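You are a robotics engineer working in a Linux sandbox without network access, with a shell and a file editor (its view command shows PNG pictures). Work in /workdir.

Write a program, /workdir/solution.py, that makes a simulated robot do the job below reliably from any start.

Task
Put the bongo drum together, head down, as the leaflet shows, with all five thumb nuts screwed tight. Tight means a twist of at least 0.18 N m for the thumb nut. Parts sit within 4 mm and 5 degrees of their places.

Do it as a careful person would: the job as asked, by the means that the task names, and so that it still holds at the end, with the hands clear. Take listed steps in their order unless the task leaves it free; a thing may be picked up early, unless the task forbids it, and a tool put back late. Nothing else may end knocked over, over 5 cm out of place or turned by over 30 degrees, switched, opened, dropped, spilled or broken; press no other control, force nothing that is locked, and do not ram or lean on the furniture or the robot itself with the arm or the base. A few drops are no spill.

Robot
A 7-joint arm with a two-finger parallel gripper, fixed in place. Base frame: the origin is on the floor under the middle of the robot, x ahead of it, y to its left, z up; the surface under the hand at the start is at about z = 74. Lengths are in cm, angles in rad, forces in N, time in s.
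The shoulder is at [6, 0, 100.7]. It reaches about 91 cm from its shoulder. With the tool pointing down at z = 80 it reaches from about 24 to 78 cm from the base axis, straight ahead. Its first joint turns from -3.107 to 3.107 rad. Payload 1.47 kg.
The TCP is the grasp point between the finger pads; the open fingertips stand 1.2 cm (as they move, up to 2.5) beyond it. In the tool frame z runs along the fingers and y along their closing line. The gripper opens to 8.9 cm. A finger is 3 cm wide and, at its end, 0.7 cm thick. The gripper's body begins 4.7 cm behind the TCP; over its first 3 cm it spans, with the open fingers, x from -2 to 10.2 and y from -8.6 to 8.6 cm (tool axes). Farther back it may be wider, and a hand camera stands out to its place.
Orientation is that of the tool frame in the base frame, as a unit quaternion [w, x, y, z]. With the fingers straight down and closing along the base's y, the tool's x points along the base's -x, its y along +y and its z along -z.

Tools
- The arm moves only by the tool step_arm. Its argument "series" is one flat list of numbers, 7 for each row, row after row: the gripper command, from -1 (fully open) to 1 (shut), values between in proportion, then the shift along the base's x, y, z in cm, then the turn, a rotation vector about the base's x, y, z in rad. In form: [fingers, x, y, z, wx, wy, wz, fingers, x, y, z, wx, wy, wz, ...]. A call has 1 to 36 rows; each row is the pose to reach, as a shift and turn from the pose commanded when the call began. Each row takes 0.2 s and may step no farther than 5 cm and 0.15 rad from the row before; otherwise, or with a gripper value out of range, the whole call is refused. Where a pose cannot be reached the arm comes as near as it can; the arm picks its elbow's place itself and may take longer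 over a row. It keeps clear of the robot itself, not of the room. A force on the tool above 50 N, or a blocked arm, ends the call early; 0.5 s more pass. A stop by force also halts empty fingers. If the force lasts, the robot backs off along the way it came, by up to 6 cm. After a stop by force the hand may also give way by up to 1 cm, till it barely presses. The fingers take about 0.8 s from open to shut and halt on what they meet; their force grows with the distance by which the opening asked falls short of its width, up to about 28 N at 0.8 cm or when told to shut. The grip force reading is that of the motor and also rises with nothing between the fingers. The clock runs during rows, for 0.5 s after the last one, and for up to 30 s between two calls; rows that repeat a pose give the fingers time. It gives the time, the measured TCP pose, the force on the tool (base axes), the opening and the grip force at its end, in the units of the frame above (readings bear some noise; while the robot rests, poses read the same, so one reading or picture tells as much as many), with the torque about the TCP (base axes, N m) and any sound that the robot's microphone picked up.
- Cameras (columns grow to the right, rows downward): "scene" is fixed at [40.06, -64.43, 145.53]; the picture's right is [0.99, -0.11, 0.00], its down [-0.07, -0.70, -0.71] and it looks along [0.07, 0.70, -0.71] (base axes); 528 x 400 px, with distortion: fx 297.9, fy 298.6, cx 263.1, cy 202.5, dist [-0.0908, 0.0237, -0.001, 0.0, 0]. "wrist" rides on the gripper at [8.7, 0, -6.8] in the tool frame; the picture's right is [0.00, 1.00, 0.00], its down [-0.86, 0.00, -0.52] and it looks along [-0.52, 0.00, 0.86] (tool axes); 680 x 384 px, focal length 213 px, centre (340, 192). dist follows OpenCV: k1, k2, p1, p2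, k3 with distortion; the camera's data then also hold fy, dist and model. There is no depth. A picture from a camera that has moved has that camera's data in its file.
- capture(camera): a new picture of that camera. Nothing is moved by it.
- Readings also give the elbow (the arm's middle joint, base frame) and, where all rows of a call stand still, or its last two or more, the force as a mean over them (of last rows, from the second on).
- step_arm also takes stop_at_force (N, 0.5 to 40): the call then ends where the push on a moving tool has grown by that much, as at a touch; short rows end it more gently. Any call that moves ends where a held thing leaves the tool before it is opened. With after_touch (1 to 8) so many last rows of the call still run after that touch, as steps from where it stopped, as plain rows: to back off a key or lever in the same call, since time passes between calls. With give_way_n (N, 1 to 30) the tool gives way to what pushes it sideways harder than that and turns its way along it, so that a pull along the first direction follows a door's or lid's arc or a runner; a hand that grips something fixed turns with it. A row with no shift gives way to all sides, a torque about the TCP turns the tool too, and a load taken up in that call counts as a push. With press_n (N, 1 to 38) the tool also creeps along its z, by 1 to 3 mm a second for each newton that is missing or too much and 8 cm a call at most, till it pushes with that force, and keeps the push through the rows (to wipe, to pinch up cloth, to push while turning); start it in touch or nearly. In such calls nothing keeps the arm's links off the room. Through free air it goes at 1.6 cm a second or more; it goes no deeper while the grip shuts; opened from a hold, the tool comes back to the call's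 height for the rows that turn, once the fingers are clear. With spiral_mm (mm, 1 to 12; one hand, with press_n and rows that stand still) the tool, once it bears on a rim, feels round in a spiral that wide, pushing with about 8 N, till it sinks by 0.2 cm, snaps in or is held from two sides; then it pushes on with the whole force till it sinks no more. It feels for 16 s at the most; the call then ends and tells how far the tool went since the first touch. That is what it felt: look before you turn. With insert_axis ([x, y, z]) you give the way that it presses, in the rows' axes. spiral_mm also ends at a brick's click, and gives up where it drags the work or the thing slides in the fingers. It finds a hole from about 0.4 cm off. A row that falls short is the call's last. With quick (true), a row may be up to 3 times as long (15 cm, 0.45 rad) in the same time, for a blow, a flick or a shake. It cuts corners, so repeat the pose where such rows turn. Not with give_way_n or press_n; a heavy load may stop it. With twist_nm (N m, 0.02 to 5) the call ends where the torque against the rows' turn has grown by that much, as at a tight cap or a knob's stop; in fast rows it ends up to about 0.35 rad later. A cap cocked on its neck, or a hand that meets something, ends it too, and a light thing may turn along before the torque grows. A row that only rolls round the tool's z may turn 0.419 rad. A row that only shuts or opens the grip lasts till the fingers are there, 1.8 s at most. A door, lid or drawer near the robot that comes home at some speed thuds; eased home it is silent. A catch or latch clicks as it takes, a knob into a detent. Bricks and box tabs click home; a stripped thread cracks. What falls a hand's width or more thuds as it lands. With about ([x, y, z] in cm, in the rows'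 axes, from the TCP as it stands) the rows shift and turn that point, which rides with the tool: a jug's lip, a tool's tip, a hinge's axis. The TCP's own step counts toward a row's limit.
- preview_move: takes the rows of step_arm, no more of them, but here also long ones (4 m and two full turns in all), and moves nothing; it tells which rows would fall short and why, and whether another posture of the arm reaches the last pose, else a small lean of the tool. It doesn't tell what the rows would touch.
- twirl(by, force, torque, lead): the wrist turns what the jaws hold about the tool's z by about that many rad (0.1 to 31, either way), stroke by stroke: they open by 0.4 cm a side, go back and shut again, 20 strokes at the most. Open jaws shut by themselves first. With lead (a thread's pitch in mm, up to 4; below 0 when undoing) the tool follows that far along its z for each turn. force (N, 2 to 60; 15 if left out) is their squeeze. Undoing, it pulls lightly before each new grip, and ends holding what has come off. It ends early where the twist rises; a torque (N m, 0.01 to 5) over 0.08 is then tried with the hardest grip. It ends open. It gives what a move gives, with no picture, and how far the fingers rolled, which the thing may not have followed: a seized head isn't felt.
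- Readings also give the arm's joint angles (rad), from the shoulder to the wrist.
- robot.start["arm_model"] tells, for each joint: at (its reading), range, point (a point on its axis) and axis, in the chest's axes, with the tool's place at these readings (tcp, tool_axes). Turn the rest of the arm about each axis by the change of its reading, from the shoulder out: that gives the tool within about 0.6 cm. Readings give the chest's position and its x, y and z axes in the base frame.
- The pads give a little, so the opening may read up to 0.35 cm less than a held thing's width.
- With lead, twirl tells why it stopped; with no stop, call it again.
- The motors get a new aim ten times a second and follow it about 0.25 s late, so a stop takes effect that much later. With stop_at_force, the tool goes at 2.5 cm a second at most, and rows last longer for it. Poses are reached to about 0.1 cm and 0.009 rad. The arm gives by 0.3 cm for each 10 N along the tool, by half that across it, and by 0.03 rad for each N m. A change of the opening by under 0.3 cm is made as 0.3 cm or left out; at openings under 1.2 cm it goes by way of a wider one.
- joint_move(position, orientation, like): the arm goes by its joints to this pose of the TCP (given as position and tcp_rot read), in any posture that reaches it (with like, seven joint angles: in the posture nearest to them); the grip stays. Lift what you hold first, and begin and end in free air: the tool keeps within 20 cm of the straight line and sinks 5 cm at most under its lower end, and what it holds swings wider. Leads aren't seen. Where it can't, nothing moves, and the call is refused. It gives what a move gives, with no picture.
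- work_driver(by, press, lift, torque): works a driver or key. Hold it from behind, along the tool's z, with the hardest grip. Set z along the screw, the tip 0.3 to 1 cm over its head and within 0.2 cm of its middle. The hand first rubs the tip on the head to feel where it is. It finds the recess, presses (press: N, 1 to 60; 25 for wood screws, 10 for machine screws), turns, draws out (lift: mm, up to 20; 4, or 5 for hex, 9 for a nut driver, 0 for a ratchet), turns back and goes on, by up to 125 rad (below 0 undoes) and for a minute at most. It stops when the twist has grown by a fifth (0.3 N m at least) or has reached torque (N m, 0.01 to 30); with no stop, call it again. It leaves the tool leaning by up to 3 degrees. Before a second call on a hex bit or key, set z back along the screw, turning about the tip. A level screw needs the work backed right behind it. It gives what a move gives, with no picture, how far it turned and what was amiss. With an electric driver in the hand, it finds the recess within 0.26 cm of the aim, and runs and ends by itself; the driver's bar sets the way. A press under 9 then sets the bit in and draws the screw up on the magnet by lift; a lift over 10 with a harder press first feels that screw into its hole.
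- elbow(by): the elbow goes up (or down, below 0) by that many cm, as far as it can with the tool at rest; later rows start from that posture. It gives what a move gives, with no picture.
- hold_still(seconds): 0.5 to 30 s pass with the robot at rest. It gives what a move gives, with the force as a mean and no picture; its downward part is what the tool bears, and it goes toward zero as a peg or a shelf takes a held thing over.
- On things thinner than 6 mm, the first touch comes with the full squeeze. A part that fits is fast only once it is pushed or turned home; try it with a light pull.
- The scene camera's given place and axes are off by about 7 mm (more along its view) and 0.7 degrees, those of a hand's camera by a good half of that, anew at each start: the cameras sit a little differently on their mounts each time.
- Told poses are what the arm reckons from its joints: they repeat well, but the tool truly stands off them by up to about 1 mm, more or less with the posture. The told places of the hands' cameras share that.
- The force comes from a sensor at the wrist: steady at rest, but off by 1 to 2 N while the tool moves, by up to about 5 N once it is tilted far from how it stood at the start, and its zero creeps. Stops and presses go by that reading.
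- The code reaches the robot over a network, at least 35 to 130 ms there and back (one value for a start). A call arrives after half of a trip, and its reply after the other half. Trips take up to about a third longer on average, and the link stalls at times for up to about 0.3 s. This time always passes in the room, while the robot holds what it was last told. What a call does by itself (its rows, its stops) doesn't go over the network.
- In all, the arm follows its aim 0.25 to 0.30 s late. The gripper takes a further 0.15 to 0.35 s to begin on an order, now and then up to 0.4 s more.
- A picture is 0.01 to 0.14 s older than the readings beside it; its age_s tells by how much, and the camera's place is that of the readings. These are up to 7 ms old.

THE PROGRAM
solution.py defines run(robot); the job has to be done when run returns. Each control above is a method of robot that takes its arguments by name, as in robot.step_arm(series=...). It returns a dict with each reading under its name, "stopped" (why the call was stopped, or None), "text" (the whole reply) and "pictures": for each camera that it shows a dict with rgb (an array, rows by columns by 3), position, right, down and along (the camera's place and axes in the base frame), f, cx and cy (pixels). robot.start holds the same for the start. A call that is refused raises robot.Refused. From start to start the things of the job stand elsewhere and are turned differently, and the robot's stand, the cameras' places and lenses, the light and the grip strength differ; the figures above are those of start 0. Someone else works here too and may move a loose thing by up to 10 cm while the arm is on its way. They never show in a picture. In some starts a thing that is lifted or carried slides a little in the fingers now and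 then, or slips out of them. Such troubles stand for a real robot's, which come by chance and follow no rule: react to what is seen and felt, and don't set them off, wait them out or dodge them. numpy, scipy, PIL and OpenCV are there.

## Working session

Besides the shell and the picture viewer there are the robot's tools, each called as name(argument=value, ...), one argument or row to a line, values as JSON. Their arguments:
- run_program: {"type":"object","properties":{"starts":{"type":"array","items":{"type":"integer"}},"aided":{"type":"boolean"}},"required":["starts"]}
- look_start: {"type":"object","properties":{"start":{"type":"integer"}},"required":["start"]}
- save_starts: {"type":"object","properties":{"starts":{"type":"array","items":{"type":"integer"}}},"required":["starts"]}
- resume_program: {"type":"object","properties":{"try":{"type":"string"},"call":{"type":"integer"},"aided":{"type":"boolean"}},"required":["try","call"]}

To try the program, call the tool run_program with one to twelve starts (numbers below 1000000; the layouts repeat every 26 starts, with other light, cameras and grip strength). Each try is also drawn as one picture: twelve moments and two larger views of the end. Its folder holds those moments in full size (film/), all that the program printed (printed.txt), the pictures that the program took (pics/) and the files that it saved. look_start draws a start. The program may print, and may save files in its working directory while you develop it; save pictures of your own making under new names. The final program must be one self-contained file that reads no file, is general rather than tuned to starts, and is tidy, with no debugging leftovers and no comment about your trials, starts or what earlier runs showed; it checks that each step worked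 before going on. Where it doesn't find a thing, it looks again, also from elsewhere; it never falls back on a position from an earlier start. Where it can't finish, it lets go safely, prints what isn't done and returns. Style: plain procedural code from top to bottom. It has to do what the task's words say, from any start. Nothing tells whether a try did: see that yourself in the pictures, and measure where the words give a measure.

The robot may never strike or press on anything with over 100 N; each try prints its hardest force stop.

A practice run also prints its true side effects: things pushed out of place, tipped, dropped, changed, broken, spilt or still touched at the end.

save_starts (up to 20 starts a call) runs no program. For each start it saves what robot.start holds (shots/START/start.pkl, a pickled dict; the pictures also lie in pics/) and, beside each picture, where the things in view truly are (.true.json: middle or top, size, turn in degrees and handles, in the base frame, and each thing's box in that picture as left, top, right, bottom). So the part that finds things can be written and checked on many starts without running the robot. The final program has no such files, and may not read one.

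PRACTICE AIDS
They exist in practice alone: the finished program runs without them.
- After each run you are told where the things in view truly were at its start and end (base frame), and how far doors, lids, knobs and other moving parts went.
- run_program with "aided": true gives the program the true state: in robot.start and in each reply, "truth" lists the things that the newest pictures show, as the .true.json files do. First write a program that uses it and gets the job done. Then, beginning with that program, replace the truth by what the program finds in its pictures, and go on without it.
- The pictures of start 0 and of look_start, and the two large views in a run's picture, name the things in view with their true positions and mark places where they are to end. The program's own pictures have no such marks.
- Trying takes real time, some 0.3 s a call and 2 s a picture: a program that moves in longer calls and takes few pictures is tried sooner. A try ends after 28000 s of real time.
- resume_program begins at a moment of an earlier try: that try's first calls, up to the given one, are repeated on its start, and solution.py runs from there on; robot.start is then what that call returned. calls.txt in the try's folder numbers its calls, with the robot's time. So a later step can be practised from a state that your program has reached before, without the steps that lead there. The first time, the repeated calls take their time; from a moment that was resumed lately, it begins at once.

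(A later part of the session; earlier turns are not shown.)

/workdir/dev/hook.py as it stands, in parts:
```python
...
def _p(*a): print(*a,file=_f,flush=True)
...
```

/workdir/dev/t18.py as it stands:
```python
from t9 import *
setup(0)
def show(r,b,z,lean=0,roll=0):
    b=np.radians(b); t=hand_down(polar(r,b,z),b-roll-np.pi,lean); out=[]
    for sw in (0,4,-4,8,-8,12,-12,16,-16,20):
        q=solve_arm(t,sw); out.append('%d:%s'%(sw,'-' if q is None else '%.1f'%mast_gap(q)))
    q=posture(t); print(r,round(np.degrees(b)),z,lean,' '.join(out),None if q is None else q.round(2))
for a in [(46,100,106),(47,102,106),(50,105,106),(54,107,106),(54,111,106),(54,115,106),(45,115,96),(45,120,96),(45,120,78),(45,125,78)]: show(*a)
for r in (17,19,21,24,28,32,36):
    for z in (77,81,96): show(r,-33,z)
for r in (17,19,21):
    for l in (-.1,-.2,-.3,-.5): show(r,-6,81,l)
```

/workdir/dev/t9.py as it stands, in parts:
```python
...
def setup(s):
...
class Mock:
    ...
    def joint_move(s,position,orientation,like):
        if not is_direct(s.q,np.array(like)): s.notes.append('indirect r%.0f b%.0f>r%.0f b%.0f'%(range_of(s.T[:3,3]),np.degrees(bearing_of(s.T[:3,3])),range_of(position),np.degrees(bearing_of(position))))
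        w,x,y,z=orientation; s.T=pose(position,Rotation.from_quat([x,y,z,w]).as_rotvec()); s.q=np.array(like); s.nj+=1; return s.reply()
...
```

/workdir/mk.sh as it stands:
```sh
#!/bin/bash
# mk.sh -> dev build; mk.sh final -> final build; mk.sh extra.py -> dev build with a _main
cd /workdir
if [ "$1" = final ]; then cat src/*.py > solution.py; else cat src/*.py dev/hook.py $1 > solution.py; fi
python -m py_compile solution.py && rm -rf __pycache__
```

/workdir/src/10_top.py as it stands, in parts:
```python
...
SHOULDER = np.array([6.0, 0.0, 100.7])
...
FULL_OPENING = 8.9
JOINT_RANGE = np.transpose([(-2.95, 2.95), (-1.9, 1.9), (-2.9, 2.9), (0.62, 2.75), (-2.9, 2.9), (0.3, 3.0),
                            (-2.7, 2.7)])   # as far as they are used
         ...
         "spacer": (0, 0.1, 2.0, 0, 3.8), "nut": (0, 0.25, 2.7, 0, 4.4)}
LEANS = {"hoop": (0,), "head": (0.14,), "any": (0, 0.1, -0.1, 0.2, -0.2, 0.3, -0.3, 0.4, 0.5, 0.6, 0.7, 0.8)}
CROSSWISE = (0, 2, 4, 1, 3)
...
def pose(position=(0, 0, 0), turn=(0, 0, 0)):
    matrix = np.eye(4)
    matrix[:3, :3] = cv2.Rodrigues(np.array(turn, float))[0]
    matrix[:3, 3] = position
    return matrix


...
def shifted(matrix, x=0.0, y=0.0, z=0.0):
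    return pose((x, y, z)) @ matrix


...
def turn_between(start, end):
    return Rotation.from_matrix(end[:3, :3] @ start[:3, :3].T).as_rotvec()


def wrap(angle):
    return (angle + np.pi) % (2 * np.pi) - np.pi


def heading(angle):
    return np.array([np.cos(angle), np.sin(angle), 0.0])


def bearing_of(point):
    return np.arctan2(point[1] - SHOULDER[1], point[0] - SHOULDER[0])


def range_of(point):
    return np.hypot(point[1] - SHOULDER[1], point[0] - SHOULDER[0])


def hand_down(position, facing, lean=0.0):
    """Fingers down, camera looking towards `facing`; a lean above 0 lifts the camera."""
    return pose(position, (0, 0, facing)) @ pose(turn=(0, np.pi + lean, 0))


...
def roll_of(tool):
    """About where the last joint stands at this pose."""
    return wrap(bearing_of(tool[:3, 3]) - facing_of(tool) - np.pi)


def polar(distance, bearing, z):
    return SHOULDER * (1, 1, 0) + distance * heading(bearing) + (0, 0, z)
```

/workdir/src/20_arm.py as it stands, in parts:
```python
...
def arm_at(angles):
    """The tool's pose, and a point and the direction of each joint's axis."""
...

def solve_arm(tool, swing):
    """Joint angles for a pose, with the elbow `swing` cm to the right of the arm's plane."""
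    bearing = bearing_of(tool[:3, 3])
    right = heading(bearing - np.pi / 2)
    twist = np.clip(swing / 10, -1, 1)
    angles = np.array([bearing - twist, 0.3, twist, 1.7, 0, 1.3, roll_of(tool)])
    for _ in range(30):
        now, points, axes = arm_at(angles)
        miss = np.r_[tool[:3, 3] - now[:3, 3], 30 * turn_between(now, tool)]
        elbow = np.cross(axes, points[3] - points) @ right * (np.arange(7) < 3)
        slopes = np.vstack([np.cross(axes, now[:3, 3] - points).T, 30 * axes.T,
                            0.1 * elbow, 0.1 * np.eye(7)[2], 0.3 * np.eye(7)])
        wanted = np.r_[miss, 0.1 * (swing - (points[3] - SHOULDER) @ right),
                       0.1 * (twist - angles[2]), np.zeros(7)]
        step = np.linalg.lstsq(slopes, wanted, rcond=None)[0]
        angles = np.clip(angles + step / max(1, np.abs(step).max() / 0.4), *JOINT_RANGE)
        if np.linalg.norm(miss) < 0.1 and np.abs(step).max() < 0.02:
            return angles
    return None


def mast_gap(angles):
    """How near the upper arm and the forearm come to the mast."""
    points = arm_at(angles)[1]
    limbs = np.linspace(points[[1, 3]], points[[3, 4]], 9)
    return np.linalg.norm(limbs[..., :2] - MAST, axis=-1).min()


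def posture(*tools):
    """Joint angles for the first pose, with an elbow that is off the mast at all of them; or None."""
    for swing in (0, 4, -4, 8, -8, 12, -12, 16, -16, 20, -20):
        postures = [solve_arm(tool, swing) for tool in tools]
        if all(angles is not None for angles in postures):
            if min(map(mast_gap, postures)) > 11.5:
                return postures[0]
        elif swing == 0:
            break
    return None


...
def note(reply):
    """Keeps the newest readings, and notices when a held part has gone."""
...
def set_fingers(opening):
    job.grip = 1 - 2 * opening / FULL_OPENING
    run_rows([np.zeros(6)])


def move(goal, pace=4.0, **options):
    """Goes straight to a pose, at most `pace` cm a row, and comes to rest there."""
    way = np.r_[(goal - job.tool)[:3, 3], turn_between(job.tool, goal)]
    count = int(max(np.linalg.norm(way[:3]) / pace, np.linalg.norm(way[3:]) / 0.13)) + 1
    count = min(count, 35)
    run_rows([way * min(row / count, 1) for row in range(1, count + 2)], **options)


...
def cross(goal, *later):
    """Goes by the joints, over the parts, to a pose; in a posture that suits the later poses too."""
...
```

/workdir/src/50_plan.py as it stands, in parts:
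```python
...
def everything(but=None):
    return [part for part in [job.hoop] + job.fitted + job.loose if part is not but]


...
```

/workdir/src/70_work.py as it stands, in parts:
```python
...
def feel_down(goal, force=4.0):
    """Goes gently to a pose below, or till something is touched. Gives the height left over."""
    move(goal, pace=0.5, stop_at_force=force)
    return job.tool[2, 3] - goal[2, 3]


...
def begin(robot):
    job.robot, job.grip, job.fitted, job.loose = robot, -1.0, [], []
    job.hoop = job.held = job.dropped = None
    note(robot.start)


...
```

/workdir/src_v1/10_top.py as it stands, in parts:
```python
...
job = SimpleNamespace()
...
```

```bash
cd /workdir && python - <<'E'
import re
p='src/10_top.py'; s=open(p).read()
s=s.replace('''JOINT_RANGE = np.transpose([(-2.95, 2.95), (-1.9, 1.9), (-2.9, 2.9), (0.62, 2.75), (-2.9, 2.9), (0.3, 3.0),''','''JOINT_RANGE = np.transpose([(-2.95, 2.95), (-1.9, 1.9), (-1.7, 1.7), (0.62, 2.78), (-1.9, 1.9), (-0.6, 3.0),''')
s=s.replace('''"any": (0, 0.1, -0.1, 0.2, -0.2, 0.3, -0.3, 0.4, 0.5, 0.6, 0.7, 0.8)}''','''"any": sorted(np.arange(-6, 9) / 10, key=lambda lean: abs(lean - 0.01))}''')
open(p,'w').write(s)
p='src/20_arm.py'; s=open(p).read()
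old=s[s.index("    for _ in range(30):\n        now, points"):s.index("def mast_gap")]
new='''    for count in range(20):
        now, points, axes = arm_at(angles)
        miss = np.r_[tool[:3, 3] - now[:3, 3], 30 * turn_between(now, tool)]
        if count > 7 and np.linalg.norm(miss) < 0.1:
            return angles
        elbow = np.cross(axes, points[3] - points) @ right * (np.arange(7) < 3)
        slopes = np.vstack([np.cross(axes, now[:3, 3] - points).T, 30 * axes.T,
                            0.1 * elbow, 0.2 * np.eye(7)[2], 0.3 * np.eye(7)])
        wishes = np.array([0.1 * (swing - (points[3] - SHOULDER) @ right), 0.2 * (twist - angles[2])])
        step = np.linalg.lstsq(slopes, np.r_[miss, wishes * (count < 10), np.zeros(7)], rcond=None)[0]
        angles = np.clip(angles + step / max(1, np.abs(step).max() / 0.4), *JOINT_RANGE)
    return None


'''
s=s.replace(old,new)
open(p,'w').write(s)
E
cd dev && cd .. && PYTHONPATH=dev python dev/t18.py; for l in 0; do PYTHONPATH=dev python dev/t9.py 4 6 15 7 & PYTHONPATH=dev python dev/t9.py 17 21 25 19; wait; done
```

```text
Traceback (most recent call last):
  File "/workdir/dev/t18.py", line 1, in <module>
    from t9 import *
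  File "/workdir/dev/t9.py", line 2, in <module>
    from lib import *
  File "/workdir/dev/lib.py", line 3, in <module>
    exec(''.join(open(f).read() for f in sorted(glob.glob('/workdir/src/*.py'))))
    ~~~~^^^^^^^^^^^^^^^^^^^^^^^^^^^^^^^^^^^^^^^^^^^^^^^^^^^^^^^^^^^^^^^^^^^^^^^^^
  File "<string>", line 9, in <module>
ModuleNotFoundError: No module named 'cv2'
Traceback (most recent call last):
Traceback (most recent call last):
  File "/workdir/dev/t9.py", line 2, in <module>
    from lib import *
  File "/workdir/dev/lib.py", line 3, in <module>
    exec(''.join(open(f).read() for f in sorted(glob.glob('/workdir/src/*.py'))))
    ~~~~^^^^^^^^^^^^^^^^^^^^^^^^^^^^^^^^^^^^^^^^^^^^^^^^^^^^^^^^^^^^^^^^^^^^^^^^^
  File "<string>", line 9, in <module>
ModuleNotFoundError: No module named 'cv2'
  File "/workdir/dev/t9.py", line 2, in <module>
    from lib import *
  File "/workdir/dev/lib.py", line 3, in <module>
    exec(''.join(open(f).read() for f in sorted(glob.glob('/workdir/src/*.py'))))
    ~~~~^^^^^^^^^^^^^^^^^^^^^^^^^^^^^^^^^^^^^^^^^^^^^^^^^^^^^^^^^^^^^^^^^^^^^^^^^
  File "<string>", line 9, in <module>
ModuleNotFoundError: No module named 'cv2'
```

```bash
cd /workdir && grep -n "JOINT_RANGE = " -A1 src/10_top.py && grep -n "for count in range(20)" src/20_arm.py; python dev/t18.py; (python dev/t9.py 4 6 15 7 & python dev/t9.py 17 21 25 19; wait)
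```

```text
19:JOINT_RANGE = np.transpose([(-2.95, 2.95), (-1.9, 1.9), (-1.7, 1.7), (0.62, 2.78), (-1.9, 1.9), (-0.6, 3.0),
20-                            (-2.7, 2.7)])   # as far as they are used
26:    for count in range(20):
46 100 106 0 0:12.2 4:13.2 -4:11.2 8:- -8:- 12:- -12:- 16:- -16:- 20:- [ 1.75 -0.07 -0.    1.85 -0.    1.36  0.  ]
47 102 106 0 0:11.6 4:11.6 -4:11.5 8:- -8:- 12:- -12:- 16:- -16:- 20:- [ 1.78 -0.03 -0.    1.81  0.    1.36  0.  ]
50 105 106 0 0:10.8 4:13.4 -4:8.0 8:16.5 -8:- 12:19.4 -12:- 16:- -16:- 20:- [ 0.76  0.16  1.16  1.69 -0.15  1.39  0.11]
54 107 106 0 0:10.1 4:13.1 -4:7.0 8:16.5 -8:3.5 12:19.8 -12:1.2 16:20.2 -16:4.5 20:- [ 1.26  0.27  0.72  1.5  -0.18  1.43  0.12]
54 111 106 0 0:8.7 4:11.8 -4:5.6 8:15.1 -8:2.7 12:18.4 -12:2.7 16:19.7 -16:5.7 20:- [ 1.33  0.27  0.72  1.5  -0.18  1.43  0.12]
54 115 106 0 0:7.3 4:10.4 -4:4.2 8:13.7 -8:1.3 12:17.0 -12:1.2 16:19.1 -16:- 20:- [ 1.1   0.42  1.16  1.49 -0.38  1.48  0.25]
45 115 96 0 0:7.3 4:7.8 -4:6.8 8:- -8:- 12:- -12:- 16:- -16:- 20:- None
45 120 96 0 0:5.5 4:6.0 -4:5.0 8:- -8:- 12:- -12:- 16:- -16:- 20:- None
45 120 78 0 0:5.7 4:8.6 -4:2.7 8:11.6 -8:1.7 12:14.2 -12:- 16:16.5 -16:- 20:18.3 [ 1.27  0.39  0.81  2.3  -0.49  0.62  0.35]
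45 125 78 0 0:3.8 4:6.8 -4:1.3 8:9.7 -8:2.0 12:12.3 -12:- 16:14.6 -16:- 20:16.5 [ 1.15  0.51  1.02  2.28 -0.7   0.71  0.5 ]
17 -33 77 0 0:- 4:- -4:- 8:- -8:- 12:- -12:- 16:- -16:- 20:- None
17 -33 81 0 0:- 4:- -4:- 8:- -8:- 12:- -12:- 16:- -16:- 20:- None
17 -33 96 0 0:- 4:- -4:- 8:- -8:- 12:- -12:- 16:- -16:- 20:- None
19 -33 77 0 0:- 4:- -4:- 8:- -8:- 12:- -12:- 16:- -16:- 20:- None
19 -33 81 0 0:- 4:- -4:- 8:- -8:- 12:- -12:- 16:- -16:- 20:- None
19 -33 96 0 0:- 4:- -4:- 8:- -8:- 12:- -12:- 16:- -16:- 20:- None
21 -33 77 0 0:- 4:- -4:- 8:- -8:- 12:- -12:- 16:- -16:- 20:- None
21 -33 81 0 0:- 4:- -4:- 8:- -8:- 12:- -12:- 16:- -16:- 20:- None
21 -33 96 0 0:- 4:- -4:- 8:- -8:- 12:- -12:- 16:- -16:- 20:- None
24 -33 77 0 0:- 4:- -4:- 8:- -8:- 12:- -12:- 16:- -16:- 20:- None
24 -33 81 0 0:- 4:- -4:- 8:- -8:- 12:- -12:- 16:- -16:- 20:- None
24 -33 96 0 0:4.9 4:8.7 -4:2.4 8:- -8:- 12:- -12:- 16:- -16:- 20:- None
28 -33 77 0 0:- 4:- -4:- 8:- -8:- 12:- -12:- 16:- -16:- 20:- None
28 -33 81 0 0:- 4:- -4:- 8:- -8:- 12:- -12:- 16:- -16:- 20:- None
28 -33 96 0 0:7.9 4:10.7 -4:6.8 8:- -8:- 12:- -12:- 16:- -16:- 20:- None
32 -33 77 0 0:- 4:- -4:- 8:21.2 -8:21.2 12:21.2 -12:21.2 16:21.2 -16:21.2 20:21.2 None
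32 -33 81 0 0:20.7 4:21.2 -4:20.3 8:- -8:- 12:- -12:- 16:- -16:- 20:- [-0.58 -0.19 -0.    2.77 -0.    0.57  0.  ]
32 -33 96 0 0:11.8 4:13.9 -4:11.1 8:- -8:- 12:- -12:- 16:- -16:- 20:- [-0.58 -0.51 -0.    2.54 -0.    1.11  0.  ]
36 -33 77 0 0:21.2 4:21.2 -4:21.2 8:21.2 -8:21.2 12:21.2 -12:21.2 16:21.2 -16:21.2 20:21.2 [-0.58  0.06  0.    2.65 -0.    0.43  0.  ]
36 -33 81 0 0:21.2 4:21.2 -4:21.2 8:- -8:- 12:21.2 -12:21.2 16:21.2 -16:21.2 20:21.2 [-0.58 -0.06 -0.    2.63 -0.    0.57  0.  ]
36 -33 96 0 0:15.9 4:17.4 -4:15.4 8:- -8:- 12:- -12:- 16:- -16:- 20:- [-0.58 -0.36 -0.    2.42 -0.    1.08  0.  ]
17 -6 81 -0.1 0:- 4:- -4:- 8:- -8:- 12:- -12:- 16:- -16:- 20:- None
17 -6 81 -0.2 0:- 4:- -4:- 8:- -8:- 12:- -12:- 16:- -16:- 20:- None
17 -6 81 -0.3 0:- 4:- -4:- 8:- -8:- 12:- -12:- 16:- -16:- 20:- None
17 -6 81 -0.5 0:- 4:- -4:- 8:- -8:- 12:- -12:- 16:- -16:- 20:- None
19 -6 81 -0.1 0:- 4:- -4:- 8:- -8:- 12:- -12:- 16:- -16:- 20:- None
19 -6 81 -0.2 0:- 4:- -4:- 8:- -8:- 12:- -12:- 16:- -16:- 20:- None
19 -6 81 -0.3 0:- 4:- -4:- 8:- -8:- 12:- -12:- 16:- -16:- 20:- None
19 -6 81 -0.5 0:20.2 4:21.2 -4:18.1 8:- -8:- 12:- -12:- 16:- -16:- 20:- [-0.1  -0.22 -0.    2.77 -0.    1.09  0.  ]
21 -6 81 -0.1 0:- 4:- -4:- 8:- -8:- 12:- -12:- 16:- -16:- 20:- None
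21 -6 81 -0.2 0:- 4:- -4:- 8:- -8:- 12:- -12:- 16:- -16:- 20:- None
21 -6 81 -0.3 0:- 4:- -4:- 8:- -8:- 12:- -12:- 16:- -16:- 20:- None
21 -6 81 -0.5 0:21.2 4:21.2 -4:19.9 8:- -8:- 12:- -12:- 16:- -16:- 20:- [-0.1  -0.15 -0.    2.71 -0.    1.09  0.  ]
The drum is together, and its nuts are tight.
17 calls 354 joint 130 pull 0.0 indirect r45 b102>r49 b105 indirect r54 b115>r54 b111 indirect r54 b107>r54 b102 sp:r24,l-0.4,g0.9 nu:r25,l-0.5,g0.2 unreach r25 z80 11s
The drum is together, and its nuts are tight.
4 calls 395 joint 135 pull 0.0 indirect r45 b102>r49 b105 indirect r54 b115>r54 b111 indirect r54 b107>r54 b102 sp:r17,l-0.6,g2.8 nu:r29,l0.2,g10.0 nu:r29,l0.2,g1.4 nu:r21,l-0.5,g3.4 24s
The drum is together, and its nuts are tight.
21 calls 360 joint 136 pull 0.0 indirect r45 b102>r49 b105 indirect r54 b115>r54 b111 indirect r54 b107>r54 b102 sp:r21,l-0.5,g3.0 sp:r23,l-0.4,g0.2 14s
Trouble: there's no way to take the spacer
Trouble: there's no way to take the spacer
Trouble: there's no way to take the spacer
Trouble: there's no way to take the spacer
Trouble: there's no way to take the spacer
Trouble: there's no way to take the spacer
Trouble: there's no way to take the spacer
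Not done: fitting spacer 1, fitting spacer 2, fitting spacer 3, fitting spacer 4, fitting spacer 5, fitting nut 1, fitting nut 3, fitting nut 5, fitting nut 2, fitting nut 4, checking nut 1, checking nut 3, checking nut 5, checking nut 2, checking nut 4
25 calls 139 joint 93 pull 0.0 indirect r45 b102>r49 b105 indirect r54 b115>r54 b111 indirect r54 b107>r54 b102 29s
The drum is together, and its nuts are tight.
19 calls 370 joint 137 pull 4.7 indirect r45 b102>r49 b105 indirect r54 b115>r54 b111 indirect r54 b107>r54 b102 ri:r81,l0.3,g10.0 sp:r45,l-0.4,g0.2 nu:r48,l0.1,g0.2 7s
Trouble: there's no way to take the spacer
Trouble: there's no way to take the spacer
Trouble: there's no way to take the spacer
Trouble: there's no way to take the spacer
Trouble: there's no way to take the spacer
Trouble: there's no way to take the spacer
Trouble: there's no way to take the spacer
Not done: fitting spacer 2, fitting spacer 3, fitting spacer 4, fitting spacer 5, fitting nut 1, fitting nut 3, fitting nut 5, fitting nut 2, fitting nut 4, checking nut 1, checking nut 3, checking nut 5, checking nut 2, checking nut 4
6 calls 172 joint 101 pull 0.0 indirect r45 b102>r49 b105 indirect r54 b115>r54 b111 indirect r54 b107>r54 b102 sp:r24,l-0.4,g3.6 58s
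The drum is together, and its nuts are tight.
15 calls 387 joint 139 pull 0.0 indirect r45 b102>r49 b105 indirect r54 b115>r54 b111 indirect r54 b107>r54 b102 sp:r19,l-0.6,g1.8 sp:r21,l-0.5,g0.6 nu:r25,l-0.4,g0.4 nu:r29,l0.2,g4.0 21s
Trouble: there's no way to take the nut
Trouble: there's no way to take the nut
Trouble: there's no way to take the nut
Trouble: there's no way to take the nut
Trouble: there's no way to take the nut
Trouble: there's no way to take the nut
Trouble: there's no way to take the nut
Not done: fitting nut 4, checking nut 1, checking nut 3, checking nut 5, checking nut 2, checking nut 4
7 calls 319 joint 155 pull 0.0 indirect r45 b102>r49 b105 indirect r54 b115>r54 b111 indirect r54 b107>r54 b102 indirect r48 b104>r49 b109 indirect r50 b119>r43 b101 22s
```

```bash
cd /workdir && python - <<'E'
p='src/10_top.py'; s=open(p).read()
s=s.replace("(-1.7, 1.7), (0.62, 2.78)","(-2.9, 2.9), (0.62, 2.78)")
open(p,'w').write(s)
p='src/20_arm.py'; s=open(p).read()
s=s.replace("for swing in (0, 4, -4, 8, -8, 12, -12, 16, -16, 20, -20):","for swing in range(0, 24 if bearing_of(tools[0][:3, 3]) > 1.5 else 1, 4):")
open(p,'w').write(s)
E
python dev/t18.py | head -10; cat > /tmp/a.py <<'E'
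import sys; sys.path.insert(0,'/workdir/dev')
from t9 import *
for s in range(26):
    setup(s)
    print(s,' '.join('%s%.0f/%.0f'%(p.kind[:2],range_of(p.pose[:3,3]),np.degrees(bearing_of(p.pose[:3,3]))) for p in everything()))
E
python /tmp/a.py; python dev/lay.py
```

```text
46 100 106 0 0:12.2 4:13.2 -4:11.2 8:17.6 -8:4.3 12:20.1 -12:4.2 16:21.2 -16:1.8 20:21.2 [ 1.75 -0.07 -0.    1.85 -0.    1.36  0.  ]
47 102 106 0 0:11.6 4:11.6 -4:11.5 8:17.1 -8:- 12:19.6 -12:3.0 16:21.2 -16:7.5 20:21.2 [ 1.78 -0.03 -0.    1.81  0.    1.36  0.  ]
50 105 106 0 0:10.8 4:13.4 -4:8.0 8:16.5 -8:2.1 12:19.4 -12:- 16:21.1 -16:- 20:21.0 [ 0.76  0.16  1.16  1.69 -0.15  1.39  0.11]
54 107 106 0 0:10.1 4:13.1 -4:7.0 8:16.5 -8:3.5 12:19.8 -12:1.2 16:20.2 -16:4.5 20:19.8 [ 1.26  0.27  0.72  1.5  -0.18  1.43  0.12]
54 111 106 0 0:8.7 4:11.8 -4:5.6 8:15.1 -8:2.7 12:18.4 -12:2.7 16:19.7 -16:5.7 20:19.2 [ 1.33  0.27  0.72  1.5  -0.18  1.43  0.12]
54 115 106 0 0:7.3 4:10.4 -4:4.2 8:13.7 -8:1.3 12:17.0 -12:1.2 16:19.1 -16:- 20:18.5 [ 1.1   0.42  1.16  1.49 -0.38  1.48  0.25]
45 115 96 0 0:7.3 4:7.8 -4:6.8 8:12.3 -8:- 12:14.6 -12:- 16:16.7 -16:- 20:18.9 [ 0.31  0.3   1.8   2.11 -0.32  1.12  0.25]
45 120 96 0 0:5.5 4:6.0 -4:5.0 8:10.5 -8:- 12:12.8 -12:- 16:14.9 -16:- 20:17.0 [ 0.49  0.45  1.76  2.1  -0.48  1.18  0.38]
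45 120 78 0 0:5.7 4:8.6 -4:2.7 8:11.6 -8:1.7 12:14.2 -12:- 16:16.5 -16:- 20:18.3 [ 1.27  0.39  0.81  2.3  -0.49  0.62  0.35]
45 125 78 0 0:3.8 4:6.8 -4:1.3 8:9.7 -8:2.0 12:12.3 -12:- 16:14.6 -16:- 20:16.5 [ 1.15  0.51  1.02  2.28 -0.7   0.71  0.5 ]
0 ho51/36 he41/73 sh60/64 ri62/14 sp35/13 sp34/48 sp29/32 sp44/55 sp49/-5 nu36/56 nu57/-7 nu49/5 nu34/23 nu41/5
1 ho44/54 he51/83 sh78/73 ri60/21 sp40/8 sp37/3 sp45/2 sp49/13 sp58/-3 nu40/19 nu56/-13 nu62/42 nu62/2 nu53/4
2 ho58/73 he44/104 sh71/103 ri77/53 sp59/44 sp43/65 sp67/30 sp43/55 sp64/40 nu48/58 nu58/51 nu68/37 nu47/50 nu51/42
3 ho51/82 he45/115 sh69/111 ri57/54 sp47/36 sp32/63 sp44/41 sp65/36 nu34/45 nu40/54 nu75/55 nu31/85 nu72/45
4 ho45/-14 he27/34 sh51/23 ri55/-41 sp31/-34 sp17/-6 sp63/-67 sp33/-59 sp47/-55 nu29/-53 nu29/-10 nu41/-47 nu50/-61 nu21/-26
5 ho53/71 he38/108 sh61/104 ri69/49 sp38/51 sp52/42 sp44/47 sp79/35 sp68/30 nu33/87 nu65/32 nu33/58 nu62/27 nu60/35
6 ho40/-7 he35/47 sh61/24 ri56/-39 sp24/-42 sp20/-9 sp48/-55 sp49/-69 sp44/-50 nu49/-62 nu37/-45 nu59/-60 nu65/-69 nu43/-57
7 ho45/90 he46/130 sh63/114 ri57/64 sp43/51 sp60/34 sp48/36 sp61/49 sp47/43 nu63/90 nu36/65 nu32/101 nu64/39 nu37/53
8 ho62/86 he54/118 sh73/110 ri71/61 sp41/106 sp57/69 sp53/51 sp57/40 sp65/45 nu47/70 nu78/46 nu49/55 nu60/53 nu41/88
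9 ho55/71 he47/100 sh72/101 ri80/46 sp47/46 sp40/51 sp70/59 sp61/53 sp67/39 nu51/49 nu72/70 nu44/57 nu65/59 nu76/33
10 ho53/77 he38/112 sh58/102 ri65/54 sp69/38 sp40/58 sp56/39 sp50/52 sp61/29 nu31/77 nu75/34 nu50/41 nu53/34 nu79/44
11 ho54/33 he46/68 sh64/55 ri69/13 sp44/17 sp58/5 sp54/12 sp39/31 sp40/23 nu83/4 nu70/35 nu65/-2 nu64/-11 nu47/9
12 ho56/85 he52/121 sh73/113 ri69/65 sp50/66 sp51/55 sp63/48 sp65/38 sp61/54 nu56/43 nu55/61 nu39/85 nu69/49 nu55/50
13 ho56/83 he49/108 sh68/104 ri71/61 sp75/39 sp72/44 sp42/87 sp53/57 sp85/54 nu51/66 nu58/55 nu72/75 nu64/51 nu65/46
14 ho49/73 he37/118 sh58/104 ri66/52 sp30/71 sp51/44 sp79/43 sp48/39 sp59/41 nu67/81 nu66/76 nu72/30 nu47/49 nu56/35
15 ho38/-7 he32/43 sh51/28 ri51/-34 sp19/-33 sp48/-57 sp21/9 sp45/-50 sp50/-70 nu53/4 nu25/-30 nu39/-48 nu29/-39 nu57/-58
16 ho55/44 he54/73 sh75/67 ri79/11 sp53/-2 sp45/20 sp34/43 sp41/13 sp63/4 nu36/73 nu40/25 nu51/26 nu51/18 nu73/-5
17 ho39/-22 he26/30 sh48/11 ri68/-51 sp47/-59 sp55/-65 sp52/-44 sp24/-40 sp48/-68 nu67/-67 nu25/-27 nu56/-23 nu41/-61 nu52/-69
18 ho52/68 he37/100 sh57/98 ri70/50 sp59/33 sp52/45 sp65/37 sp49/38 sp83/43 nu34/67 nu29/77 nu44/43 nu68/24 nu73/31
19 ho61/30 he44/65 sh63/56 ri81/5 sp45/34 sp44/45 sp40/37 sp66/-4 sp71/-13 nu51/13 nu55/9 nu68/15 nu44/11 nu48/21
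20 ho49/84 he44/118 sh71/110 ri65/56 sp50/49 sp75/73 sp53/40 sp47/62 sp67/37 nu66/83 nu73/40 nu57/68 nu48/55 nu63/33
21 ho40/-10 he37/34 sh63/24 ri55/-37 sp46/-52 sp42/-49 sp21/8 sp23/-16 sp65/-60 nu56/-63 nu42/-58 nu35/-40 nu62/-67 nu58/-55
22 ho52/77 he41/104 sh64/105 ri72/55 sp73/73 sp73/37 sp59/38 sp50/49 sp52/44 nu38/68 nu62/35 nu55/52 nu64/43 nu40/59
23 ho54/80 he44/114 sh66/111 ri70/58 sp42/58 sp67/43 sp59/38 sp51/60 sp54/40 nu39/95 nu56/48 nu34/85 nu36/75 nu61/42
24 ho55/92 he44/130 sh65/116 ri61/61 sp26/104 sp38/93 sp41/49 sp34/62 sp62/38 nu54/37 nu39/77 nu43/57 nu50/44 nu69/40
25 ho39/-21 he29/24 sh48/12 ri68/-51 sp22/-22 sp40/-64 sp63/-69 sp54/-63 sp70/-69 nu45/-39 nu41/-51 nu51/-68 nu26/-46 nu58/-67
```

View /workdir/pics/a.png

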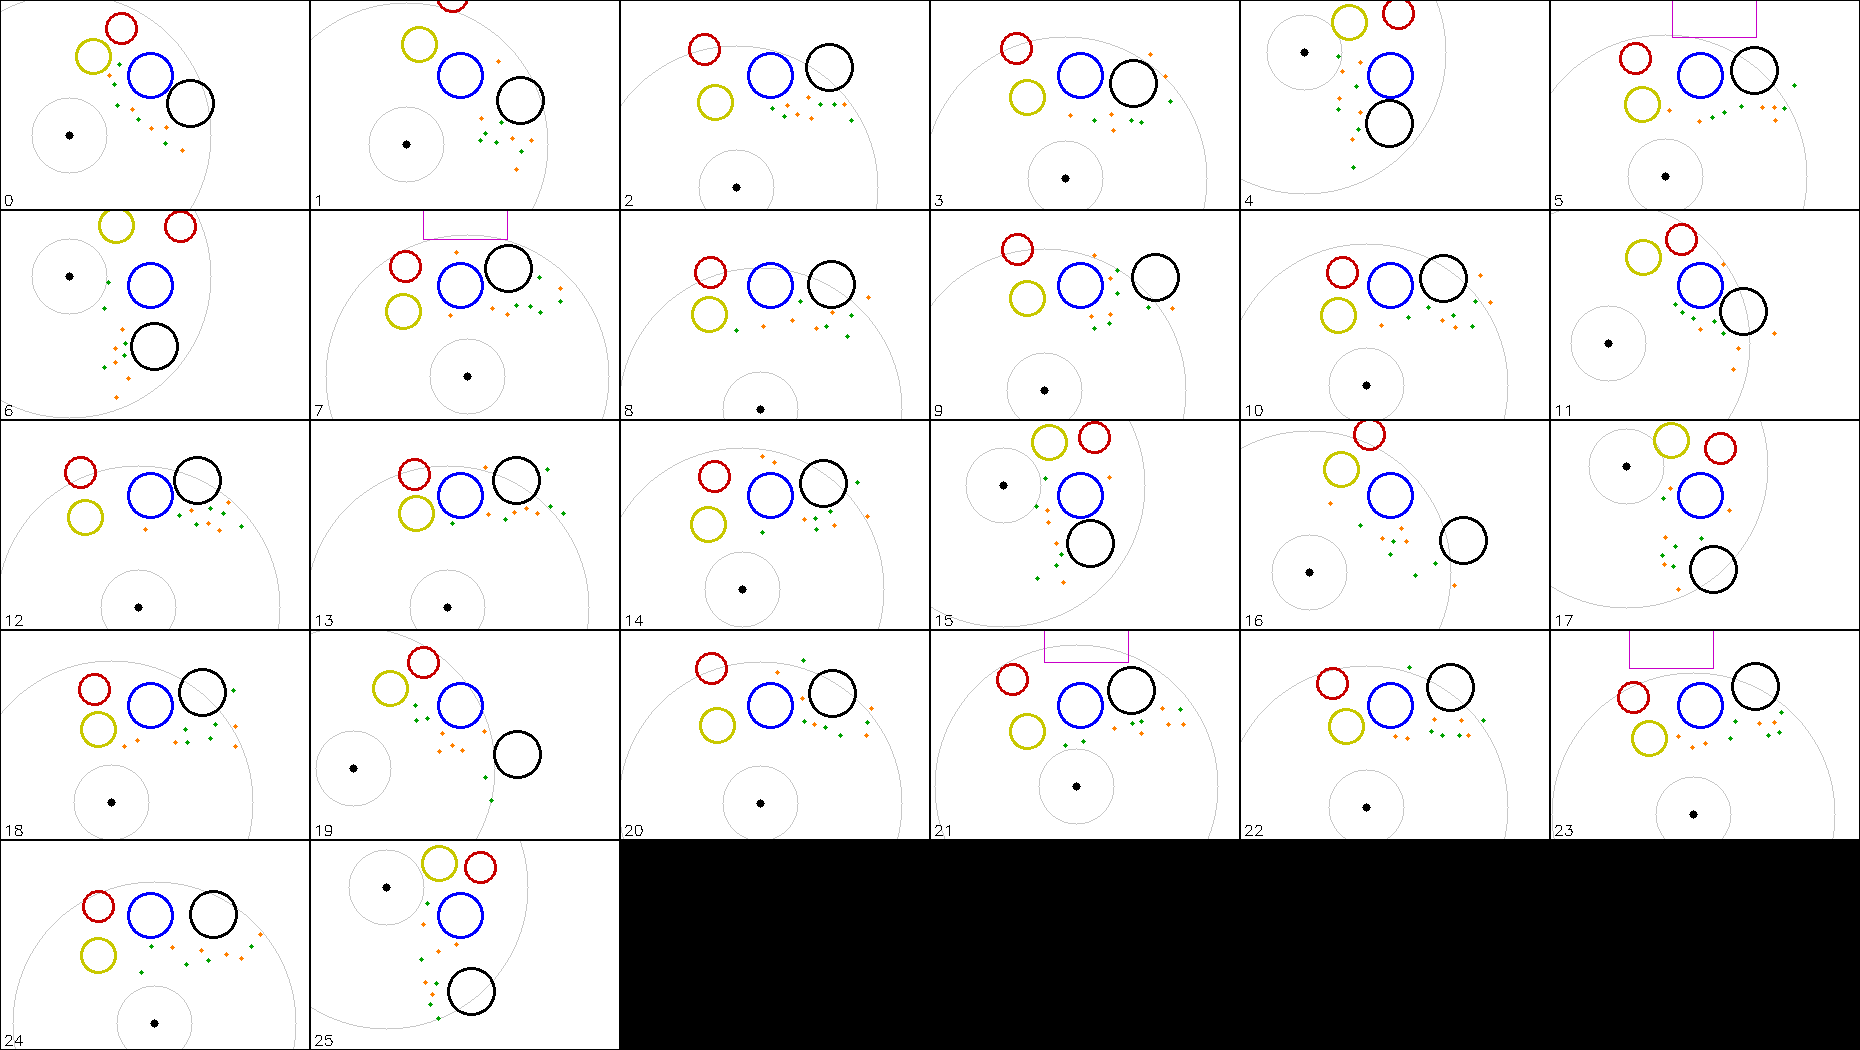

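```bash
cd /workdir && python - <<'E'
p='src/10_top.py'; s=open(p).read()
s=s.replace("(-1.9, 1.9), (-0.6, 3.0),","(-2.9, 2.9), (-1.5, 3.0),")
open(p,'w').write(s)
p='src/20_arm.py'; s=open(p).read()
old=s[s.index("def solve_arm"):s.index("def mast_gap")]
new='''def solve_arm(tool, swing=0.0, flipped=False):
    """Joint angles for a pose, with the elbow `swing` cm to the right of the arm's plane; or None.

    With the wrist flipped over instead, the upright hand reaches places close to the robot.
    """
    bearing = bearing_of(tool[:3, 3])
    right = heading(bearing - np.pi / 2)
    twist = min(swing / 10, 1)
    angles = np.array([bearing - twist, 0.3, twist, 1.7, 0, 1.3, roll_of(tool)])
    if flipped:
        angles[3:] = 2.4, FLIP, -0.8, wrap(angles[6] + FLIP)
    kept, weight = (4, 0.0) if flipped else (2, 0.1)
    wish = angles[kept]
    for count in range(20):
        now, points, axes = arm_at(angles)
        miss = np.r_[tool[:3, 3] - now[:3, 3], 30 * turn_between(now, tool)]
        if count > 7 and np.linalg.norm(miss) < 0.1:
            return angles if is_flipped(angles) == flipped else None
        elbow = np.cross(axes, points[3] - points) @ right * (np.arange(7) < 3)
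        slopes = np.vstack([np.cross(axes, now[:3, 3] - points).T, 30 * axes.T,
                            weight * elbow, (2 - 18 * weight) * np.eye(7)[kept], 0.3 * np.eye(7)])
        wishes = np.array([weight * (swing - (points[3] - SHOULDER) @ right), (2 - 18 * weight) * (wish - angles[kept])])
        step = np.linalg.lstsq(slopes, np.r_[miss, wishes * (count < 10), np.zeros(7)], rcond=None)[0]
        angles = np.clip(angles + step / max(1, np.abs(step).max() / 0.4), *JOINT_RANGE)
    return None


def is_flipped(angles):
    return abs(angles[4]) > 1.8


'''
s=s.replace(old,new)
open(p,'w').write(s)
E
cat > /tmp/a.py <<'E'
import sys; sys.path.insert(0,'/workdir/dev')
from t9 import *
import lib
setup(0)
for F in (2.5,-2.5):
 lib.FLIP=F
 for b in (-0.3,1.8):
  for r in (17,20,30):
    for z in (77,81,96):
      t=hand_down(polar(r,b,z),b+np.pi/2,0); q=solve_arm(t,0,True); print(F,b,r,z,None if q is None else (q.round(2), 'right %.1f mast %.1f'%((arm_at(q)[1][3]-SHOULDER)@heading(b-np.pi/2),mast_gap(q))))
E
python /tmp/a.py
```

```text
2.5 -0.3 17 77 None
2.5 -0.3 17 81 None
2.5 -0.3 17 96 (array([ 0.5 , -0.62, -0.48,  2.55,  2.84, -1.17, -1.06]), 'right 11.2 mast 21.1')
2.5 -0.3 20 77 (array([-1.67,  0.29,  1.59,  2.74,  2.5 , -0.5 , -0.76]), 'right 7.0 mast 21.2')
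2.5 -0.3 20 81 (array([-1.98,  0.42,  1.95,  2.72,  2.5 , -0.69, -0.75]), 'right 10.7 mast 21.2')
2.5 -0.3 20 96 (array([-1.98,  0.89,  2.31,  2.53,  2.51, -1.35, -0.56]), 'right 20.7 mast 21.2')
2.5 -0.3 30 77 (array([-1.08,  0.43,  0.97,  2.37,  2.5 , -0.62, -0.88]), 'right 7.4 mast 21.2')
2.5 -0.3 30 81 (array([-1.33,  0.44,  1.26,  2.36,  2.5 , -0.75, -0.87]), 'right 9.5 mast 21.2')
2.5 -0.3 30 96 (array([-1.72,  0.64,  1.89,  2.18,  2.5 , -1.26, -0.8 ]), 'right 15.3 mast 21.2')
2.5 1.8 17 77 None
2.5 1.8 17 81 None
2.5 1.8 17 96 (array([ 2.6 , -0.62, -0.48,  2.55,  2.84, -1.17, -1.06]), 'right 11.2 mast 9.3')
2.5 1.8 20 77 (array([ 0.43,  0.29,  1.59,  2.74,  2.5 , -0.5 , -0.76]), 'right 7.0 mast 8.8')
2.5 1.8 20 81 (array([ 0.12,  0.42,  1.95,  2.72,  2.5 , -0.69, -0.75]), 'right 10.7 mast 8.9')
2.5 1.8 20 96 (array([ 0.12,  0.89,  2.31,  2.53,  2.51, -1.35, -0.56]), 'right 20.7 mast 7.7')
2.5 1.8 30 77 (array([ 1.02,  0.43,  0.97,  2.37,  2.5 , -0.62, -0.88]), 'right 7.4 mast 14.2')
2.5 1.8 30 81 (array([ 0.77,  0.44,  1.26,  2.36,  2.5 , -0.75, -0.87]), 'right 9.5 mast 14.6')
2.5 1.8 30 96 (array([ 0.38,  0.64,  1.89,  2.18,  2.5 , -1.26, -0.8 ]), 'right 15.3 mast 15.2')
-2.5 -0.3 17 77 None
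-2.5 -0.3 17 81 None
-2.5 -0.3 17 96 (array([-1.1 , -0.62,  0.48,  2.55, -2.84, -1.17, -2.09]), 'right -11.2 mast 11.4')
-2.5 -0.3 20 77 (array([ 1.07,  0.29, -1.59,  2.74, -2.5 , -0.5 , -2.38]), 'right -7.0 mast 21.2')
-2.5 -0.3 20 81 (array([ 1.38,  0.42, -1.95,  2.72, -2.5 , -0.69, -2.39]), 'right -10.7 mast 21.0')
-2.5 -0.3 20 96 (array([ 1.38,  0.89, -2.31,  2.53, -2.51, -1.35, -2.59]), 'right -20.7 mast 19.5')
-2.5 -0.3 30 77 (array([ 0.48,  0.43, -0.97,  2.37, -2.5 , -0.62, -2.26]), 'right -7.5 mast 21.2')
-2.5 -0.3 30 81 (array([ 0.73,  0.44, -1.26,  2.36, -2.5 , -0.75, -2.27]), 'right -9.5 mast 21.2')
-2.5 -0.3 30 96 (array([ 1.12,  0.64, -1.89,  2.18, -2.5 , -1.26, -2.34]), 'right -15.3 mast 21.2')
-2.5 1.8 17 77 None
-2.5 1.8 17 81 None
-2.5 1.8 17 96 (array([ 0.82, -0.69,  0.57,  2.56, -2.77, -1.21, -2.22]), 'right -14.1 mast 10.6')
-2.5 1.8 20 77 None
-2.5 1.8 20 81 None
-2.5 1.8 20 96 None
-2.5 1.8 30 77 (array([ 2.58,  0.43, -0.97,  2.37, -2.5 , -0.62, -2.26]), 'right -7.5 mast 5.5')
-2.5 1.8 30 81 (array([ 2.83,  0.44, -1.26,  2.36, -2.5 , -0.75, -2.27]), 'right -9.5 mast 5.0')
-2.5 1.8 30 96 None
```

```bash
cd /workdir && cat > dev/x3.py <<'E'

FLIP=2.8
def _jm(t,q):
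    x,y,z,w=Rotation.from_matrix(t[:3,:3]).as_quat().tolist()
    try: note(job.robot.joint_move(position=t[:3,3].tolist(),orientation=[w,x,y,z],like=q.tolist())); _p('   like',q.round(2)); return True
    except job.robot.Refused: return False
def _main(robot):
    begin(robot); job.mount=np.eye(4); set_fingers(3.8)
    for r,b,roll in ((20,-9,np.pi/2),(17,-25,np.pi/2),(20,-9,2.4),(28,-75,np.pi)):
        b=np.radians(b); _p('#### ',r,b,roll)
        t=hand_down(polar(r,b,96),b-roll-np.pi); home=hand_down(polar(34,b,98),b-min(roll,2.4)-np.pi)
        cross(home); q=solve_arm(t,0,True)
        if q is None: _p('no ik'); continue
        if not _jm(t,q):
            m=(q+job.angles)/2; _jm(arm_at(m)[0],m); _jm(t,q)
        for z in (88,82,79): move(shifted(t,z=z-96)); _p('   miss',(job.tool-shifted(t,z=z-96))[:3,3],np.degrees(turn_between(job.tool,t)))
        feel_down(shifted(t,z=-18.2)); move(shifted(job.tool,x=0.3,y=0.3))
        for z in (82,96): move(shifted(t,z=z-96)); _p('   miss',(job.tool-shifted(t,z=z-96))[:3,3],np.degrees(turn_between(job.tool,t)))
        q=solve_arm(home)
        if not _jm(home,q):
            m=(q+job.angles)/2; _jm(arm_at(m)[0],m); _jm(home,q)
    b=np.radians(-75)
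    for r,z in ((34,96),(34,79),(31,79),(29,79),(27,79),(24,79),(21,79),(30,96)):
        t=hand_down(polar(r,b,z),b-np.pi-1.5); move(t,pace=2); _p('   miss',r,z,(job.tool-t)[:3,3],np.degrees(turn_between(job.tool,t)))
E
./mk.sh dev/x3.py
```

```text
(no output)
```

run_program(
  starts=[6],
  aided=true,
)

```text
start 6: the program ran to its end; ended at 101 s after 50 calls; force stops 0; side effects: none; picture: runs/015_start6/film.png
truly, at the start (base frame, cm): drum hoop middle [46.4, -4.4, 82.4], turned -31.0 degrees; drum head middle [29.7, 25.2, 74.9], turned -160.0 degrees; drum shell middle [61.6, 24.7, 80.2], turned -109.0 degrees; bottom ring middle [48.8, -35.0, 74.9], turned 88.0 degrees; lug spacer middle [23.7, -16.0, 74.4], turned -80.0 degrees; lug spacer middle [25.5, -3.0, 74.4], turned -46.0 degrees; lug spacer middle [33.5, -39.8, 74.4], turned -24.0 degrees; lug spacer middle [23.8, -45.5, 74.4], turned 175.0 degrees; lug spacer middle [34.0, -33.5, 74.4], turned 73.0 degrees; thumb nut middle [28.9, -43.1, 74.7], turned 3.0 degrees; thumb nut middle [32.4, -26.4, 74.7], turned -142.0 degrees; thumb nut middle [35.8, -51.0, 74.7], turned 91.0 degrees; thumb nut middle [29.8, -60.8, 74.7], turned 131.0 degrees; thumb nut middle [29.2, -36.2, 74.7], turned 176.0 degrees
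truly, at the end (base frame, cm): drum hoop middle [46.6, -4.6, 82.4], turned -30.0 degrees; drum head middle [29.7, 25.2, 74.9], turned -160.0 degrees; drum shell middle [61.6, 24.7, 80.2], turned -109.0 degrees; bottom ring middle [48.8, -35.0, 74.9], turned 88.0 degrees; lug spacer middle [23.7, -16.0, 74.4], turned -80.0 degrees; lug spacer middle [25.5, -3.0, 74.4], turned -46.0 degrees; lug spacer middle [33.5, -39.8, 74.4], turned -24.0 degrees; lug spacer middle [23.8, -45.5, 74.4], turned 175.0 degrees; lug spacer middle [34.0, -33.5, 74.4], turned 73.0 degrees; thumb nut middle [28.9, -43.1, 74.7], turned 3.0 degrees; thumb nut middle [32.4, -26.4, 74.7], turned -142.0 degrees; thumb nut middle [35.8, -51.0, 74.7], turned 91.0 degrees; thumb nut middle [29.8, -60.8, 74.7], turned 131.0 degrees; thumb nut middle [29.2, -36.2, 74.7], turned 176.0 degrees
```

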